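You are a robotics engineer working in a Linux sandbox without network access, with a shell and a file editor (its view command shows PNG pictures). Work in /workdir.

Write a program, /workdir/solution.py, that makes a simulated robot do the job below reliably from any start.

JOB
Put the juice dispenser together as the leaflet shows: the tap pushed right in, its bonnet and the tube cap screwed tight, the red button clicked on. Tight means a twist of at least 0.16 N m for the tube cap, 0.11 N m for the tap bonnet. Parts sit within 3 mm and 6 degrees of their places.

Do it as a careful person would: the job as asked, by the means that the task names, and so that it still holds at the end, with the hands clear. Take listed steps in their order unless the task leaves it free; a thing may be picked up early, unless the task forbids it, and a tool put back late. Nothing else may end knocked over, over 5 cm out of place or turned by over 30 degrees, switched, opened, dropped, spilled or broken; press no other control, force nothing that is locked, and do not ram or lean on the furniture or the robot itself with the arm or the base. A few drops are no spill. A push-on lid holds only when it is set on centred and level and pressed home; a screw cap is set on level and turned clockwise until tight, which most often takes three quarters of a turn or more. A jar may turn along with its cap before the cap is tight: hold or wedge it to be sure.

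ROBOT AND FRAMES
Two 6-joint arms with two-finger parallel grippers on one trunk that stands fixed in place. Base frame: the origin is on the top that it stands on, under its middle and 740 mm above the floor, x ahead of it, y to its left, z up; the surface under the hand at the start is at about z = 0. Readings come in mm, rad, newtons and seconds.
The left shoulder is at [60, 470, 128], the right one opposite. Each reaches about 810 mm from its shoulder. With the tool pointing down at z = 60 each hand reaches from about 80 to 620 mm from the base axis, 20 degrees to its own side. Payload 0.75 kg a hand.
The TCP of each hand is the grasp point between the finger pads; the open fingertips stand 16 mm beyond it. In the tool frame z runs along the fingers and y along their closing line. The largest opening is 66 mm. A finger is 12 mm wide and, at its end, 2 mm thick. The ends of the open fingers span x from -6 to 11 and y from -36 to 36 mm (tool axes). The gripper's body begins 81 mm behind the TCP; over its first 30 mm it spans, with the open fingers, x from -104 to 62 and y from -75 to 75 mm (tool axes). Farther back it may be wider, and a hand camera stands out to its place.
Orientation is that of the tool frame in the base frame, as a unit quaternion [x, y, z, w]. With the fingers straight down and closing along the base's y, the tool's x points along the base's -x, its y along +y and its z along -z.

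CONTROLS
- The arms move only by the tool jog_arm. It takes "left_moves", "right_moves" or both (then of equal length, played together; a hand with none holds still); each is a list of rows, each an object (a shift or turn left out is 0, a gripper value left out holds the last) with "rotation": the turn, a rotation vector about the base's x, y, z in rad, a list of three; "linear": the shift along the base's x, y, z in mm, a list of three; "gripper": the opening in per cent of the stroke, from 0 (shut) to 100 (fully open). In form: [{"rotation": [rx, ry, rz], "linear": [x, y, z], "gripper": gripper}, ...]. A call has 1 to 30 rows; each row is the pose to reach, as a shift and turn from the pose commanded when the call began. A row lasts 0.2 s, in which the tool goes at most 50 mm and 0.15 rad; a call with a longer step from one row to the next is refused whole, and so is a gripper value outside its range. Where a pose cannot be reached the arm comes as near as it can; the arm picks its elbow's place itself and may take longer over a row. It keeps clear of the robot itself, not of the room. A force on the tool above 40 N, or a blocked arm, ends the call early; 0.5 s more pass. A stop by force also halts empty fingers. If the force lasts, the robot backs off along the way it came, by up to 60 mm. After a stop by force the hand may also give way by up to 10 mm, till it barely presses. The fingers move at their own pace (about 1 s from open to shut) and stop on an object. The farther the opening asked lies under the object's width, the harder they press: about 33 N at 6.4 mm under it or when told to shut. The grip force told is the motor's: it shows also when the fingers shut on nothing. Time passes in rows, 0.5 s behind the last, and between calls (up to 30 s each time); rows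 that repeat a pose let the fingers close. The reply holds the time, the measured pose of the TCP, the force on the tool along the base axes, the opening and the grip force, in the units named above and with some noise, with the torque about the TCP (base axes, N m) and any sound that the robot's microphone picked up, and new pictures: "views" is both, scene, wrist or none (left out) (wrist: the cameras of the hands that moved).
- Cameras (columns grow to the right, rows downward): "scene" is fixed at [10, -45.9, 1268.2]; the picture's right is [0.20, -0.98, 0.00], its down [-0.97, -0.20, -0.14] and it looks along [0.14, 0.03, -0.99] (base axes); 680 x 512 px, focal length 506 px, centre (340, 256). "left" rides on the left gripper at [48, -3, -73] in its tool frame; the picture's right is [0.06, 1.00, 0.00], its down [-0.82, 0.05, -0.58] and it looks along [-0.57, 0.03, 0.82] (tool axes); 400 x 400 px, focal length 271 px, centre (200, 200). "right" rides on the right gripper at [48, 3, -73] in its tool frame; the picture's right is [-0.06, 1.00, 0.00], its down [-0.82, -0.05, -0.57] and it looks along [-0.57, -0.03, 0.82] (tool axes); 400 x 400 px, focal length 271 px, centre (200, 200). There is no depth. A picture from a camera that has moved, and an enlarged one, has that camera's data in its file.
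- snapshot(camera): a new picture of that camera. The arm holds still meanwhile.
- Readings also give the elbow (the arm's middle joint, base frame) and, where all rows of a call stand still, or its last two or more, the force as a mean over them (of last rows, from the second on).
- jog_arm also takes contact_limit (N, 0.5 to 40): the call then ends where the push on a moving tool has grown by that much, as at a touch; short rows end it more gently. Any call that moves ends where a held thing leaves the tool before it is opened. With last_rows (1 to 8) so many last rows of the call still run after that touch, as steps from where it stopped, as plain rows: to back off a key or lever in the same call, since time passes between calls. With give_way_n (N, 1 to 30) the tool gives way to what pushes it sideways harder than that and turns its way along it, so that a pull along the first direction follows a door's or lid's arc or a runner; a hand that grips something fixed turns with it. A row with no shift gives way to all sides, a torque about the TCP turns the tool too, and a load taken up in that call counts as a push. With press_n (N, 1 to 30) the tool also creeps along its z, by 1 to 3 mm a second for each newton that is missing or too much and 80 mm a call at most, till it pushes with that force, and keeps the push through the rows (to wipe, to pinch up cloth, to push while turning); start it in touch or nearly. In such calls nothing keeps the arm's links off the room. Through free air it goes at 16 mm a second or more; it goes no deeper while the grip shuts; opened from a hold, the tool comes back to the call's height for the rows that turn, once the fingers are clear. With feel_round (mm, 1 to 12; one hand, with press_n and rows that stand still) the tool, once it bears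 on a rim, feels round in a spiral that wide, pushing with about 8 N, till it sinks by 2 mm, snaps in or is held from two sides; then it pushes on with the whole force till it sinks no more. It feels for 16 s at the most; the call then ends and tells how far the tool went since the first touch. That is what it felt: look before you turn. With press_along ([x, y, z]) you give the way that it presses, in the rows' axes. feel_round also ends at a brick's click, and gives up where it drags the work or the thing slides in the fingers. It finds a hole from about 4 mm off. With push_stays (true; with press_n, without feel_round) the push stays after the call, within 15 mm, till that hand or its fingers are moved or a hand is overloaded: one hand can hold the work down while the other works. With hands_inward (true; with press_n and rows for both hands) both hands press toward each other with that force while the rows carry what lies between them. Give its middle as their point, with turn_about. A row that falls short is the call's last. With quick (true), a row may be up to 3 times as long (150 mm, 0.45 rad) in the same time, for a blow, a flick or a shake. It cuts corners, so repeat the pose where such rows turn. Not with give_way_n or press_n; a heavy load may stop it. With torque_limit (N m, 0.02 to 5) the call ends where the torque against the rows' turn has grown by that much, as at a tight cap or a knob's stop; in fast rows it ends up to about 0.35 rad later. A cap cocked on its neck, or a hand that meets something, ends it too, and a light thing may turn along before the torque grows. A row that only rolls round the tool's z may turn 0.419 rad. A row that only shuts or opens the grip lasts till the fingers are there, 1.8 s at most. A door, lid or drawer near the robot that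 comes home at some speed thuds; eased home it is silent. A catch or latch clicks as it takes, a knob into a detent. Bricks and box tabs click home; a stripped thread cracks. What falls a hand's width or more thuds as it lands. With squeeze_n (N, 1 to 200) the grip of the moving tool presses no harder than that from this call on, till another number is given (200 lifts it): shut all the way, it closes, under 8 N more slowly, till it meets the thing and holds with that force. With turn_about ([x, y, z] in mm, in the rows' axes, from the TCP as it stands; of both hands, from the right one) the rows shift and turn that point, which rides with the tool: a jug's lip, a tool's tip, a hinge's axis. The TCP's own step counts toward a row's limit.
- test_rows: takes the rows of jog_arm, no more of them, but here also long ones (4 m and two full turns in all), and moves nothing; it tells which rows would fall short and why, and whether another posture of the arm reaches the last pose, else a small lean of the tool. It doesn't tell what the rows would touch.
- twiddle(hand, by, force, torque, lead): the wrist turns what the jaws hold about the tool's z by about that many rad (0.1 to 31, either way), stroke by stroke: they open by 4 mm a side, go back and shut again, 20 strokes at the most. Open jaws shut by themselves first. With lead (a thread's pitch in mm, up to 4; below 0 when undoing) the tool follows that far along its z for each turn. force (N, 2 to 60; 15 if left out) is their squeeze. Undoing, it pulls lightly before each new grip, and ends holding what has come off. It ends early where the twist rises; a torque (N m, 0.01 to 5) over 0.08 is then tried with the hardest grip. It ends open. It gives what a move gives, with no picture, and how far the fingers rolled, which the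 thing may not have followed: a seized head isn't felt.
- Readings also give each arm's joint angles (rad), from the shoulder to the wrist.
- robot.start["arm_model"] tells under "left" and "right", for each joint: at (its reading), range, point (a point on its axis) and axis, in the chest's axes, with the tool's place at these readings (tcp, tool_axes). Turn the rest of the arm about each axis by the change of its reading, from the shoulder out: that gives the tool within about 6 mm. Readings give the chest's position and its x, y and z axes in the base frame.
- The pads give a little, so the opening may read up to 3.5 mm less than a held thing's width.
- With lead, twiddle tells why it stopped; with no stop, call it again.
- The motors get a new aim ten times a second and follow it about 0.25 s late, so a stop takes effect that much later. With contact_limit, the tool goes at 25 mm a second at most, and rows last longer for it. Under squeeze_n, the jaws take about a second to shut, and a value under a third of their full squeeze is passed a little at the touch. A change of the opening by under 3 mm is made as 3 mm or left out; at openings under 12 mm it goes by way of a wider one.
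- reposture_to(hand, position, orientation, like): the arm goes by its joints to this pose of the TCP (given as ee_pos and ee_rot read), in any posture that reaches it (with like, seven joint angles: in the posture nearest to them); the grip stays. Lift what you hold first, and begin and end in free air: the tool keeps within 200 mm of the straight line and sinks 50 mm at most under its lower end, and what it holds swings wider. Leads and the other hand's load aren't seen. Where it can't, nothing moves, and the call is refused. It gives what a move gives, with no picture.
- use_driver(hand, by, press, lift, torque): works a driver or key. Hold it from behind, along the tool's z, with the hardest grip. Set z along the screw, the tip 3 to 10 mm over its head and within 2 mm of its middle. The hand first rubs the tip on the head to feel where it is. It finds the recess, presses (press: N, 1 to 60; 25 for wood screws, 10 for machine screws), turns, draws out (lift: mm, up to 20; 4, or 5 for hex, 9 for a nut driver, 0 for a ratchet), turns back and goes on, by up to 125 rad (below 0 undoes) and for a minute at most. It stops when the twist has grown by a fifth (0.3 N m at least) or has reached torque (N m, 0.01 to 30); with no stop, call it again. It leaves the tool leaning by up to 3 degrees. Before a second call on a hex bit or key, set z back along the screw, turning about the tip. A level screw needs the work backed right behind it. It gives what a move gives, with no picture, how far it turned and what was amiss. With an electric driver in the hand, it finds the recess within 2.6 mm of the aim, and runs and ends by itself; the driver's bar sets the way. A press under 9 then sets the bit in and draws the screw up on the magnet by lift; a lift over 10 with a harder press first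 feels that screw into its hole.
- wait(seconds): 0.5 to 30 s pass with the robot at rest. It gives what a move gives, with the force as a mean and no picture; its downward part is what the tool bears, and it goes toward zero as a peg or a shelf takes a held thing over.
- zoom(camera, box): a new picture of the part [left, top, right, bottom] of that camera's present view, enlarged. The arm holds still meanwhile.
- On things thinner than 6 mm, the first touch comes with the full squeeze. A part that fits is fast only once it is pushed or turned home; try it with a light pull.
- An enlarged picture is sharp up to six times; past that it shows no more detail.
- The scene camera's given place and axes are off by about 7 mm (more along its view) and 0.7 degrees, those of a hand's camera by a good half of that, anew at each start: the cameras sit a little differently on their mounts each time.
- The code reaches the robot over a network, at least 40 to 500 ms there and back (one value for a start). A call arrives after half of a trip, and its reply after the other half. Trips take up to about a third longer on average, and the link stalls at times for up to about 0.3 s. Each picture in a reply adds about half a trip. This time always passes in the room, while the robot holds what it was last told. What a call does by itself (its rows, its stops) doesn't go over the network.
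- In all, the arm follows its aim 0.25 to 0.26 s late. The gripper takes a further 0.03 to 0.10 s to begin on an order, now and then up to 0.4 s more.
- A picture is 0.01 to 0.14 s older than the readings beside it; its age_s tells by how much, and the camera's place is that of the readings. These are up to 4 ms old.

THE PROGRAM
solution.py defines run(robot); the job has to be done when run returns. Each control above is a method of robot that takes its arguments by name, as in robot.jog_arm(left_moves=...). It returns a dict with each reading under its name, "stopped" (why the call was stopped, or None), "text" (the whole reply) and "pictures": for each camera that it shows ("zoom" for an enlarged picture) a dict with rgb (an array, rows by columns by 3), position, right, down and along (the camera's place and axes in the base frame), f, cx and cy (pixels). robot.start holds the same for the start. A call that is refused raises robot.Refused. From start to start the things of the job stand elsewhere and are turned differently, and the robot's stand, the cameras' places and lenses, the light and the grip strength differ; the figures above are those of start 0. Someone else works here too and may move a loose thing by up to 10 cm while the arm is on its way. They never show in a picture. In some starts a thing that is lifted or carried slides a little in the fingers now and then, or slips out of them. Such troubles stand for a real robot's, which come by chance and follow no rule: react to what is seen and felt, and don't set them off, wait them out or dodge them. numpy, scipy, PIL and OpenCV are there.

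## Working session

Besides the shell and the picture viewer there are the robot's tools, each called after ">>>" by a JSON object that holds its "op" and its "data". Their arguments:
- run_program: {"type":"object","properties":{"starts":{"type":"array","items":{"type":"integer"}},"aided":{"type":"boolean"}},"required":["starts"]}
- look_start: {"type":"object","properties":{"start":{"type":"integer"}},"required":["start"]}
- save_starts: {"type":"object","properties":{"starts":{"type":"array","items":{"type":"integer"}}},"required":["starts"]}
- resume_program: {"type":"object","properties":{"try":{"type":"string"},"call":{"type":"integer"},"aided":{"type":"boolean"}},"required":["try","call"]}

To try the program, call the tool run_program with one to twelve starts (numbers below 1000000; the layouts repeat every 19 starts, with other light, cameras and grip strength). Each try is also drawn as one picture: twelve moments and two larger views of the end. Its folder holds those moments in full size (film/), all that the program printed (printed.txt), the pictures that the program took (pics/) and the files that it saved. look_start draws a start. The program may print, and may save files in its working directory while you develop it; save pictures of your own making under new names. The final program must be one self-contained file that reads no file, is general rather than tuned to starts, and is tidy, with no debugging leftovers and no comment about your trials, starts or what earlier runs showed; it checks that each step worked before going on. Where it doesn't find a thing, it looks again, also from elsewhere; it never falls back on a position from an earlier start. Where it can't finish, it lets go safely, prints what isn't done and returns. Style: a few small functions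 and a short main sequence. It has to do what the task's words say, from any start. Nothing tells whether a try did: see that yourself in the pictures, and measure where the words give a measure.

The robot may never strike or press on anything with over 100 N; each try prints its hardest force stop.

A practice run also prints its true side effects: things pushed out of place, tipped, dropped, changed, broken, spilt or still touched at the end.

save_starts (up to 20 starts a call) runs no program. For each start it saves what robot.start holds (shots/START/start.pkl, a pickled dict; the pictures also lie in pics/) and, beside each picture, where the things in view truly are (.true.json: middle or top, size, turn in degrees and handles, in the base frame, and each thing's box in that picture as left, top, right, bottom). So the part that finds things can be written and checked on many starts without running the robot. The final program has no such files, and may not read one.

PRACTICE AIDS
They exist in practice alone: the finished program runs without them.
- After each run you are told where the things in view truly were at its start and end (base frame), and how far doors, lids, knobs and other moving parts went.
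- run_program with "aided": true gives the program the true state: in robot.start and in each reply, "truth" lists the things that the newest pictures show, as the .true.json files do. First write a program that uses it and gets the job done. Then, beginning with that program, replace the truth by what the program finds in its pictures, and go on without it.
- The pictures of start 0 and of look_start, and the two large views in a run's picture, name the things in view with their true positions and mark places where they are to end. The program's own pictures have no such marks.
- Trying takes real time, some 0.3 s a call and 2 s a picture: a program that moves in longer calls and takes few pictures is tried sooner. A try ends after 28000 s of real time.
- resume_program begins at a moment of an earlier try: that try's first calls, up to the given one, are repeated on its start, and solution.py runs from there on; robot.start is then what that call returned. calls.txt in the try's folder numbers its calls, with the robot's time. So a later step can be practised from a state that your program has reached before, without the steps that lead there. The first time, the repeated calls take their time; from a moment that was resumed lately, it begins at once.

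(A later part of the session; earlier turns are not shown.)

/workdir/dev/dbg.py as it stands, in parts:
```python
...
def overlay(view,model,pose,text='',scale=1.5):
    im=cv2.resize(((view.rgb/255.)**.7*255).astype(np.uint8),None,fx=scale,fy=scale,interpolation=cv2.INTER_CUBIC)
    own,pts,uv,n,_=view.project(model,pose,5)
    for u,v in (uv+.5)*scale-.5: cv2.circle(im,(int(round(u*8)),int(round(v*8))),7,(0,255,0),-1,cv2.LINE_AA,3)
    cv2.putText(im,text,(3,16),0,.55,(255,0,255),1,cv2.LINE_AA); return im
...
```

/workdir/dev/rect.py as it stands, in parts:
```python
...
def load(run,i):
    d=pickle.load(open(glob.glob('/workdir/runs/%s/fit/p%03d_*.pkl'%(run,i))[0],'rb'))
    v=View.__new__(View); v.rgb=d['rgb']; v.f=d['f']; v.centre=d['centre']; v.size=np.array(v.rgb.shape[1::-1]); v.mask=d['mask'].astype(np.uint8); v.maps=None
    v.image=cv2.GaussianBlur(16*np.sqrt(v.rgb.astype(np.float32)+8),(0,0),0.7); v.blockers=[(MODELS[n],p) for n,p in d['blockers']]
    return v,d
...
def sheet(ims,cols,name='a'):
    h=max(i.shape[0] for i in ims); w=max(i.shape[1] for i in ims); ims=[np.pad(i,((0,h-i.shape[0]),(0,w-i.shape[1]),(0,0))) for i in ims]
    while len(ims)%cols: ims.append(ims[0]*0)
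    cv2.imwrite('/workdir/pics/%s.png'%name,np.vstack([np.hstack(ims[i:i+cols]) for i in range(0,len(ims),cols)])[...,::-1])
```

```bash
cd /workdir/dev; ./lg 068_start4 "enter left #470" "is_seated left tap #516" all | cut -c1-100 ; ./lg 068_start9 "STEP 5" "STEP 6" all | sed -n '/> insert/,/> is_seated/p' | cut -c1-150; cat m1.txt m2.txt
```

```text
-> enter left #470 t870
 . #471 t872 jog_ l 3 [102.5 52.5 150.2] F [2. -4. -6.] M [-0.13, 0.06, -0.09] gap 54.9 
 . #472 t874 jog_ l 3 [106.3 50.2 148.9] F [-2. 4. 2.] M [0.22, -0.07, -0.01] gap 54.9 
 . #473 t874 jog_ l 1 [108.6 51.3 148.3] F [-1. 2. -0.] M [-0.03, 0.01, 0.01] gap 54.9 
 . #474 t876 jog_ l 1 [108.9 51.6 148. ] F [-2. 2. -3.] M [-0.19, 0.07, -0.03] gap 54.9 
 . #475 t876 jog_ l 1 [109.2 51.8 147.6] F [-2. 2. -2.] M [0.06, -0.02, 0.09] gap 54.9 
 . #476 t877 jog_ l 1 [109.5 52.1 147.3] F [0. -1. -6.] M [-0.17, 0.05, -0.03] gap 54.9 
 . #477 t878 jog_ l 1 [109.5 52.5 148.3] F [-1. 1. -5.] M [-0.09, 0.03, 0.03] gap 54.9 
 . #478 t879 jog_ l 1 [110.9 52.3 148.8] F [-1. -0. -5.] M [0.03, 0.03, 0.04] gap 54.9 
 . #479 t880 jog_ l 1 [110.9 52.5 150.2] F [0. -1. -6.] M [-0.19, 0.02, -0.08] gap 54.9 
 . #480 t881 jog_ l 2 [113. 52.9 150. ] F [-3. 4. 2.] M [0.17, -0.03, 0.04] gap 54.9 
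 . #481 t882 jog_ l 2 [113.5 52.3 150.6] F [0. 6. 1.] M [-0.05, -0.03, -0.05] gap 54.9 
 . #482 t884 jog_ l 2 [113.7 52.6 150.2] F [-3. 3. 2.] M [0.14, -0.01, 0.12] gap 54.9 
 . #483 t885 jog_ l 2 [115.8 52.1 150.6] F [-2. 3. 2.] M [0.06, 0.02, 0.04] gap 54.6 
 . #484 t886 jog_ l 2 [117.7 52.3 150.3] F [-1. 4. 2.] M [0.15, -0.05, 0.12] gap 54.9 
 . #485 t887 jog_ l 2 [120.1 52.7 150.5] F [-3. 3. 2.] M [0.12, -0.04, 0.13] gap 54.6 
 . #486 t888 jog_ l 2 [120.6 52.9 150.4] F [-3. 3. 2.] M [0.14, -0.08, 0.05] gap 54.6 
 . #487 t889 jog_ l 2 [122.6 53.1 150.3] F [-2. 4. 1.] M [0.1, -0.02, 0.04] gap 54.6 
 . #488 t890 jog_ l 2 [125.8 53.4 150.6] F [-3. 4. 2.] M [0.07, -0.05, 0.09] gap 54.6 
 . #489 t892 jog_ l 2 [127.9 53.4 150.5] F [-3. 4. 3.] M [0.15, -0.1, 0.12] gap 54.6 
 . #490 t893 jog_ l 2 [128.4 53.6 150.3] F [-3. 3. 3.] M [0.17, -0.03, 0.13] gap 54.6 
 . #491 t894 jog_ l 2 [130.6 54.6 150.4] F [-2. 3. 3.] M [0.16, -0.05, 0.14] gap 54.6 
 . #492 t895 jog_ l 2 [132.8 54.6 150.4] F [-2. 4. 3.] M [-0.03, -0.03, 0.11] gap 54.6 
 . #493 t896 jog_ l 2 [133.2 54.4 150.1] F [-4. 4. 3.] M [0.08, -0.01, 0.14] gap 54.6 
 . #494 t897 jog_ l 2 [133.4 54.5 150. ] F [-5. 3. 3.] M [0.16, -0.1, 0.17] gap 54.6 
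 . #495 t898 jog_ l 2 [133.5 54.7 150. ] F [-4. 4. 3.] M [0.14, -0.06, 0.1] gap 54.6 
 . #496 t900 jog_ l 2 [133.5 54.7 150. ] F [-5. 4. 3.] M [0.17, -0.04, 0.14] gap 54.6 
 . #497 t901 jog_ l 2 [133.7 54.7 150. ] F [-4. 2. 2.] M [0.08, -0.06, -0.02] gap 54.6 
 . #498 t902 jog_ l 2 [133.7 54.5 150.2] F [-5. 2. 0.] M [-0.17, 0.07, -0.12] gap 54.6 
 . #499 t903 jog_ l 2 [133.7 54.5 150.2] F [-7. 4. 1.] M [-0.14, 0.01, -0.05] gap 54.6 
 . #500 t904 jog_ l 2 [133.7 54.3 150.3] F [-6. 2. -1.] M [-0.17, 0.07, -0.12] gap 54.6 
 . #501 t905 jog_ l 2 [133.7 54.3 150.3] F [-7. 1. -0.] M [-0.05, 0.04, 0.02] gap 54.6 
 . #502 t906 jog_ l 2 [133.7 54.9 150.5] F [-8. 2. 2.] M [0.14, -0.08, 0.05] gap 54.6 
 . #503 t908 jog_ l 2 [133.8 54.9 150.4] F [-10. 2. 2.] M [0.07, -0.02, 0.08] gap 54.6 
 . #504 t909 jog_ l 2 [133.8 54.9 150.4] F [-9. 3. 2.] M [-0.02, -0.02, -0.09] gap 54.6 
 . #505 t910 jog_ l 2 [133.8 54.9 150.4] F [-10. 5. 4.] M [0.02, -0.03, -0.17] gap 54.6 
 . #506 t911 jog_ l 2 [133.8 54.9 150.5] F [-10. 3. 3.] M [-0.04, -0.01, -0.26] gap 54.6 
 . #507 t912 jog_ l 2 [133.8 54.9 150.5] F [-11. 2. 2.] M [-0.12, 0.03, -0.12] gap 54.6 
 . #508 t913 jog_ l 2 [133.8 54.9 150.5] F [-11. 2. 2.] M [-0.13, -0.01, -0.27] gap 54.6 
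 . #509 t914 jog_ l 2 [134.1 54.7 150.7] F [-12. 2. 1.] M [-0.12, 0.03, -0.39] gap 54.6 
 . #510 t916 jog_ l 2 [134.1 54.7 150.7] F [-12. 2. 1.] M [-0.05, 0.06, -0.24] gap 54.6 
 . #511 t917 jog_ l 2 [134.2 54.5 150.5] F [-13. 3. 5.] M [0.1, -0.08, -0.26] gap 54.6 
 . #512 t918 jog_ l 2 [134.2 54.5 150.4] F [-15. 6. 6.] M [0.18, -0.18, -0.15] gap 54.6 
 . #513 t919 jog_ l 2 [134.2 54.4 150.4] F [-16. 4. 2.] M [-0.24, -0.01, -0.05] gap 54.6 
-< enter True
> release left #513 t919
 . #514 t921 jog_ l 8 [134.7 54.4 150.4] F [2. -1. -4.] M [-0.08, -0.03, -0.06] gap 54.6 
 . #515 t922 jog_ l 1 g65 [134.7 54.4 150.4] F [1. -1. -2.] M [-0.08, 0.01, -0.05] gap 64.5 
 . #516 t924 jog_ l 4 [104.1 54.1 150.3] F [2. -5. -5.] M [-0.18, -0.01, -0.1] gap 64.5 
> withdraw right #516 t924
> insert left #302 t597
 . #303 t606 jog_ l 30 [222.6 125.6 414.4] F [-2. -7. 2.] M [0.04, 0.08, 0.14] gap 54.5 
 . #304 t611 jog_ l 22 [61.5 72.7 148.8] F [-1. 0. 2.] M [-0.13, -0.04, 0.12] gap 54.5 
 . #305 t612 jog_ l 3 [67.4 67.3 151.1] F [2. 4. 2.] M [0.14, 0.06, -0.09] gap 54.5 
 . #306 t614 jog_ l 5 [93.3 93.5 153.3] F [-3. -5. -5.] M [-0.13, -0.09, 0.14] gap 54.5 
 . #307 snapshot left
 fit 71 held ok l tap score 0.79 n 263 sur 0.7 moved [1.1 -0.5 -0.1 -0.1 -0.5 -0.1] vs truth [0.3 3.8 -1. 0.4 -0.7 0. ]
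 [0.35, 0.73, 0.79, 0.8, 0.8, 0.8]
 fit 72 rest FAIL l stand score 0.00 n 0 sur -1.0 moved [0. -0. 0. -0. 0. 0.] vs truth [0.1 5.3 0.2 0.5 0.3 -0.3]
 fit 73 rest ok l tank score 0.60 n 35 sur 1.7 moved [-0.8 0.4 -1.3 0. -0. 1.9] vs truth [-1.6 3.6 -0.9 0.5 0.2 1.6]
 . #308 t617 jog_ l 5 [84.6 66.6 149.4] F [2. 4. 2.] M [-0.15, -0.07, 0.01] gap 54.5 
 . #309 t618 jog_ l 4 [96.9 87.3 153.2] F [-6. -5. -5.] M [-0.02, -0.03, -0.04] gap 54.5 
 . #310 snapshot left
 fit 74 held ok l tap score 0.80 n 264 sur 0.5 moved [0.3 -0. -0.3 -0. -0.1 0. ] vs truth [0.8 3.4 -1.5 0.6 0.2 -0.1]
 [0.65, 0.8, 0.82, 0.82, 0.82, 0.82]
 fit 75 rest FAIL l stand score 0.00 n 0 sur -1.0 moved [0. 0. 0. -0. -0. -0.] vs truth [0.1 5.3 0.2 0.5 0.3 -0.3]
 fit 76 rest ok l tank score 0.57 n 23 sur 1.0 moved [-0.2 0.4 0.7 -0.1 -0.1 0. ] vs truth [-0.3 3.9 0.6 0.4 0.2 3.6]
-> enter left #310 t618
 . #311 t621 jog_ l 4 [93. 67.1 151.1] F [2. 3. 1.] M [0.11, 0.09, -0.04] gap 54.5 
 . #312 t622 jog_ l 2 [92.2 66.8 152.7] F [-2. -4. -5.] M [-0.09, -0.05, 0.15] gap 54.5 
 . #313 t623 jog_ l 1 [92.8 66.2 153.2] F [-2. -4. -4.] M [-0.09, -0.01, 0.1] gap 54.5 
 . #314 t624 jog_ l 1 [93.2 66.2 153.1] F [-1. -2. -4.] M [0.0, -0.01, 0.03] gap 54.5 
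 . #315 t625 jog_ l 1 [93.5 66.1 154.4] F [-1. -2. -0.] M [0.14, 0.12, 0.01] gap 54.5 
 . #316 t626 jog_ l 1 [94.6 66.8 155.9] F [1. 0. 0.] M [0.12, 0.04, -0.12] gap 54.5 
 . #317 t627 jog_ l 1 [94.8 66.8 154.2] F [1. 3. 3.] M [0.13, 0.02, -0.05] gap 54.5 
 . #318 t628 jog_ l 1 [94.8 66.8 153.2] F [1. 4. 2.] M [-0.01, 0.0, -0.03] gap 54.5 
 . #319 t629 jog_ l 1 [94.6 66.4 153.3] F [0. 3. 0.] M [-0.12, -0.05, 0.12] gap 54.2 
 . #320 t630 jog_ l 1 [93.7 65.6 152.1] F [1. 5. 2.] M [-0.04, 0.01, 0.12] gap 54.2 
 . #321 t631 jog_ l 1 [93.7 65.6 152.1] F [2. 4. 2.] M [-0.01, 0.02, 0.07] gap 54.2 
 . #322 t632 jog_ l 1 [93.6 65.4 152.2] F [0. 4. 0.] M [-0.1, -0.04, 0.13] gap 54.2 
 . #323 t633 jog_ l 1 [94.6 65.1 152.6] F [2. 3. -2.] M [-0.15, -0.09, 0.01] gap 54.2 
 . #324 t634 jog_ l 2 [95.5 64.8 152.8] F [-3. -4. -5.] M [-0.11, -0.05, 0.07] gap 54.2 
 . #325 t635 jog_ l 2 [95.5 64.4 152.4] F [1. 4. 2.] M [0.13, 0.09, 0.0] gap 54.2 
 . #326 t636 jog_ l 2 [95.5 64.1 152.8] F [0. 3. -1.] M [-0.09, -0.04, 0.08] gap 54.2 
 . #327 t637 jog_ l 2 [95.6 63.2 153.2] F [-1. 2. 2.] M [0.16, 0.1, 0.02] gap 54.2 
 . #328 t638 jog_ l 2 [95.7 63.1 153.3] F [-3. 0. -1.] M [-0.1, -0.07, -0.05] gap 54.2 
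 . #329 t639 jog_ l 2 [95.7 63. 153.4] F [-3. -1. -1.] M [-0.12, -0.07, 0.09] gap 54.2 
 . #330 t640 jog_ l 2 [95.7 63.1 153.3] F [-3. -1. -1.] M [-0.03, -0.03, -0.04] gap 54.2 
 . #331 t641 jog_ l 2 [95.7 63.5 152.9] F [-4. -4. -2.] M [0.1, 0.01, -0.21] gap 54.5 
 . #332 t642 jog_ l 2 [95.9 64.6 151.7] F [-6. -5. -3.] M [0.12, 0.03, -0.13] gap 54.5 
 . #333 t644 jog_ l 2 [96. 64.5 151.7] F [-5. -2. -5.] M [-0.09, -0.14, -0.15] gap 54.5 
 . #334 t645 jog_ l 2 [96. 64.3 151.9] F [-7. -2. -4.] M [-0.1, -0.05, 0.06] gap 54.2 
 . #335 t646 jog_ l 2 [96. 64.4 151.8] F [-7. -2. -3.] M [0.1, 0.04, -0.28] gap 54.2 
 . #336 t647 jog_ l 2 [96.1 64.2 152.1] F [-8. -2. -2.] M [0.06, 0.04, -0.02] gap 54.2 
 . #337 t648 jog_ l 2 [95.9 64.5 152.6] F [-9. -4. -6.] M [0.03, 0.05, -0.22] gap 54.2 
 . #338 t649 jog_ l 2 [96.1 64.4 153.8] F [-10. -0. -2.] M [0.17, 0.11, -0.19] gap 54.2 
 . #339 t650 jog_ l 2 [96.1 64.4 153.6] F [-10. -3. -4.] M [-0.11, -0.07, -0.13] gap 54.2 
 . #340 t651 jog_ l 2 [96.1 64.4 153.4] F [-10. 0. -4.] M [-0.11, -0.06, -0.2] gap 54.2 
 . #341 t652 jog_ l 2 [96.1 64.5 153. ] F [-12. 0. -4.] M [-0.08, -0.05, -0.25] gap 54.2 
 . #342 t654 jog_ l 2 [96. 64.5 152.8] F [-12. -1. -4.] M [-0.14, -0.15, -0.27] gap 54.2 
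 . #343 t655 jog_ l 2 [96.2 64.5 152.7] F [-12. -1. -5.] M [-0.08, -0.1, -0.15] gap 54.2 
 . #344 t656 jog_ l 2 [96.3 64.6 153.2] F [-13. -1. -2.] M [0.14, 0.02, -0.39] gap 54.2 
 . #345 t657 jog_ l 2 [96.9 64.3 153.3] F [-14. -0. -4.] M [-0.03, -0.01, -0.09] gap 54.2 
-< enter False
 . #346 t659 jog_ l 7 [96.1 64.7 152.1] F [0. -1. -3.] M [0.07, -0.02, -0.1] gap 54.2 
 . #347 t660 jog_ l 3 [82.5 65.8 151.8] F [2. 3. 1.] M [0.1, 0.07, -0.09] gap 54.2 
 . #348 t662 jog_ l 4 [97.1 87.7 155.4] F [-7. -5. -5.] M [-0.03, 0.01, -0.03] gap 54.2 
 . #349 snapshot left
 fit 77 held ok l tap score 0.81 n 264 sur 1.1 moved [0.1 -0. 0.7 0. -0.2 -0.4] vs truth [0.9 3.5 -0.6 0.6 -0.4 0.2]
 [0.39, 0.81, 0.82, 0.82, 0.82, 0.82]
 fit 78 rest FAIL l stand score 0.00 n 0 sur -1.0 moved [0. 0. 0. 0. 0. -0.] vs truth [0.2 4.3 0.2 0.5 0.3 -0.3]
 fit 79 rest ok l tank score 0.79 n 21 sur 1.2 moved [-0.8 1. -0.8 0. 0. -0.3] vs truth [0.1 3.2 -0.5 0.5 0.3 0.4]
-> enter left #349 t662
 . #350 t664 jog_ l 3 [94.1 73.4 148.5] F [2. 4. 0.] M [-0.04, -0.04, -0.07] gap 54.2 
 . #351 t666 jog_ l 2 [92.2 71.8 152.3] F [-3. -5. -4.] M [-0.12, -0.06, 0.13] gap 54.2 
 . #352 t666 jog_ l 1 [93.7 70.5 153.2] F [-2. -3. -2.] M [-0.12, -0.03, 0.13] gap 54.2 
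 . #353 t667 jog_ l 1 [93.7 70.4 152.6] F [-1. -4. -3.] M [-0.1, -0.07, 0.08] gap 54.2 
 . #354 t668 jog_ l 1 [96.5 70.1 152.1] F [-1. -3. -1.] M [-0.09, -0.06, 0.1] gap 54.2 
 . #355 t669 jog_ l 1 [96.4 70.5 151.7] F [-0. -3. -1.] M [0.13, 0.02, -0.1] gap 54.2 
 . #356 t670 jog_ l 1 [93.8 71.2 151.8] F [1. -2. 0.] M [0.15, 0.08, -0.08] gap 54.2 
 . #357 t671 jog_ l 1 [94.3 72.4 151.9] F [1. 1. 2.] M [0.17, 0.12, 0.01] gap 54.2 
 . #358 t672 jog_ l 1 [94.6 71.7 151. ] F [0. 2. 2.] M [0.1, 0.14, 0.0] gap 54.2 
 . #359 t673 jog_ l 1 [93.8 70.6 151.8] F [-2. 1. 1.] M [0.02, -0.01, 0.06] gap 54.2 
 . #360 t674 jog_ l 1 [95.6 71.5 151. ] F [1. 3. 2.] M [-0.1, -0.08, -0.02] gap 54.2 
 . #361 t675 jog_ l 1 [95.2 71.5 150.1] F [1. 3. 0.] M [-0.12, -0.07, -0.01] gap 54.2 
 . #362 t676 jog_ l 1 [94.2 71. 149.3] F [0. 4. -0.] M [-0.11, -0.05, 0.09] gap 54.2 
 . #363 t676 jog_ l 1 [93.8 70.9 149.1] F [-0. 2. -1.] M [-0.11, -0.05, 0.09] gap 54.2 
 . #364 t678 jog_ l 3 [96.6 68.5 153.6] F [-1. 2. -4.] M [0.07, 0.08, 0.08] gap 54.2 
 . #365 t679 jog_ l 3 [98.4 70.3 150.9] F [0. -2. 3.] M [0.14, 0.09, -0.11] gap 54.2 
 . #366 t680 jog_ l 2 [99.3 70.4 150.1] F [-1. -0. 3.] M [0.12, 0.04, 0.03] gap 54.2 
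 . #367 t681 jog_ l 2 [101.3 70.6 150.4] F [-1. -1. 2.] M [0.12, 0.07, 0.02] gap 54.2 
 . #368 t682 jog_ l 2 [104.3 70.5 150.3] F [-1. -2. 0.] M [-0.13, -0.04, 0.12] gap 54.2 
 . #369 t683 jog_ l 2 [105.5 70.3 150. ] F [-2. -2. -1.] M [-0.09, -0.04, 0.15] gap 54.2 
 . #370 t685 jog_ l 2 [108.1 70.2 150.1] F [-2. -2. 0.] M [-0.12, -0.06, 0.11] gap 54.2 
 . #371 t686 jog_ l 2 [109.8 70. 150. ] F [-1. -1. -0.] M [-0.12, -0.03, 0.13] gap 54.2 
 . #372 t687 jog_ l 2 [110.9 69.8 149.8] F [-2. -3. -1.] M [-0.15, -0.1, 0.14] gap 54.2 
 . #373 t688 jog_ l 2 [112.6 68.9 149.7] F [-3. -3. -2.] M [-0.19, -0.18, 0.21] gap 54.2 
 . #374 t689 jog_ l 2 [114. 68.7 149.8] F [-3. -4. -2.] M [-0.14, -0.12, 0.18] gap 54.2 
 . #375 t690 jog_ l 2 [114.2 68.8 150. ] F [-4. -3. -2.] M [-0.28, -0.13, 0.34] gap 54.2 
 . #376 t691 jog_ l 2 [114.3 68.6 150.1] F [-4. -3. -3.] M [-0.24, -0.09, 0.28] gap 54.2 
 . #377 t692 jog_ l 2 [118.7 69.2 149.9] F [-2. -2. -2.] M [-0.05, -0.11, 0.0] gap 54.2 
 . #378 t693 jog_ l 2 [118.7 68.9 149.9] F [-3. -2. -4.] M [-0.14, -0.07, 0.13] gap 54.2 
 . #379 t694 jog_ l 2 [118.5 68.6 150.4] F [-5. -3. -6.] M [-0.13, -0.07, 0.18] gap 54.2 
 . #380 t696 jog_ l 2 [118.3 68.1 150.4] F [-6. -1. -4.] M [-0.15, -0.06, 0.32] gap 54.2 
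 . #381 t697 jog_ l 2 [118.3 67.9 150.5] F [-7. -0. -2.] M [0.06, 0.11, 0.15] gap 54.2 
 . #382 t698 jog_ l 2 [118.4 68.2 150.6] F [-7. -2. -5.] M [-0.14, -0.09, 0.09] gap 54.2 
 . #383 t699 jog_ l 2 [118.9 68.7 152.2] F [-6. -1. -1.] M [0.14, 0.16, -0.15] gap 54.2 
 . #384 t700 jog_ l 2 [119.1 68.3 152.6] F [-8. 1. 0.] M [0.16, 0.2, 0.07] gap 54.2 
 . #385 t701 jog_ l 2 [119.1 68.5 152.6] F [-8. 1. -2.] M [-0.03, 0.11, -0.08] gap 54.2 
 . #386 t702 jog_ l 2 [119.1 68.2 152.6] F [-8. 1. 2.] M [0.06, 0.11, 0.12] gap 54.2 
 . #387 t703 jog_ l 2 [118.8 68.3 151.9] F [-10. 2. 3.] M [0.23, 0.22, 0.0] gap 54.2 
 . #388 t704 jog_ l 2 [118.7 68.4 150.7] F [-11. 4. -2.] M [-0.14, -0.04, 0.05] gap 54.2 
 . #389 t705 jog_ l 2 [118.7 68.3 150.5] F [-12. 1. -1.] M [-0.11, -0.08, 0.21] gap 54.2 
 . #390 t706 jog_ l 2 [118.8 68.4 150.8] F [-12. 2. 1.] M [0.14, 0.23, 0.06] gap 54.2 
 . #391 t708 jog_ l 2 [118.8 68.3 151.1] F [-12. 4. 1.] M [0.16, 0.19, -0.15] gap 54.2 
 . #392 t709 jog_ l 2 [119.3 68.1 151.2] F [-14. 3. 2.] M [0.15, 0.2, 0.16] gap 54.2 
-< enter True
> release left #392 t709
 . #393 t710 jog_ l 6 [118.7 67.5 151.4] F [-3. -1. -2.] M [0.01, 0.01, 0.19] gap 54.2 
 . #394 t712 jog_ l 1 g65 [120.4 67.4 151.5] F [-1. -2. -2.] M [-0.07, 0.0, 0.03] gap 65.2 
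 . #395 t713 jog_ l 4 [91.5 67.8 152.1] F [2. 4. 2.] M [0.1, 0.05, -0.14] gap 65.2 
> withdraw right #395 t713
> is_seated left tap #395 t713
1 14s pan:r lean 32 q6 94 sl 0.50 | grid:r lean 32 q6 -84 sl 0.60 | block:l lean 24 q6 153 sl 0.27 | d d d | tank:l lean 16 q6 142 sl 0.45 | !!!! push the tap in: no arm can move the tap as needed (line ['fit', 'fetch', 'move'])
3 23s pan:l lean 32 q6 118 sl 0.54 | grid:l lean 32 q6 119 sl 0.55 | block:l lean 32 q6 145 sl 0.41 | d d | tank:l lean 0 q6 -14 sl 0.35 | tap:r lean 0 q6 121 sl 0.58 | plunger:r lean 32 q6 138 sl 0.41 | bonnet:r lean 32 q6 124 sl 0.51 | rolls -80..-160 | button:r lean 24 q6 143 sl 0.36 | tube:r lean 40 q6 0 sl 0.71 | cap:r lean 32 q6 -141 sl 0.46 | rolls 160..-160 | rolls -80..-160 | lid:r lean 40 q6 -134 sl 0.48 |
11 33s pan:l lean 32 q6 110 sl 0.37 | grid:l lean 32 q6 113 sl 0.43 | block:l lean 24 q6 129 sl 0.58 | d d | tank:l lean 8 q6 -16 sl 0.50 | tap:r lean 16 ->(80,-160) tap:l lean 24 q6 74 sl 0.30 | plunger:r lean 16 q6 146 sl 0.40 | bonnet:r lean 16 q6 -147 sl 0.38 | rolls 126..40 | button:r lean 16 q6 145 sl 0.41 | tube:r lean 40 q6 -153 sl 0.27 | cap:r lean 32 q6 -147 sl 0.38 | rolls 160..-160 | rolls 126..40 | lid:r lean 40 q6 142 sl 0.40 |
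```

```bash
cd /workdir/dev; grep "TRUTH tank" ../runs/068_start*/log.txt | cut -c1-200; python3 - <<'E'
from rect import *
ims=[]
for run,i in [('068_start9',73),('068_start9',76),('068_start9',79),('068_start4',97),('068_start4',100)]:
    v,d=load(run,i); im=overlay(v,MODELS['tank'],d['pose'],str(i),2.0); ims.append(im[:520,100:700])
sheet(ims,3)
E
```

```text
../runs/068_start4/log.txt:  TRUTH tank [240.0, 56.0, 195.0] yaw -87.0 tilt 0 [135.0, 255.0] in seat [ 0.4 -0.9  0.   0.   0.  -1. ]
../runs/068_start9/log.txt:  TRUTH tank [233.0, 55.0, 195.0] yaw -92.0 tilt 0 [135.0, 255.0] in seat [1.8 1.1 0.  0.  0.  0. ]
```

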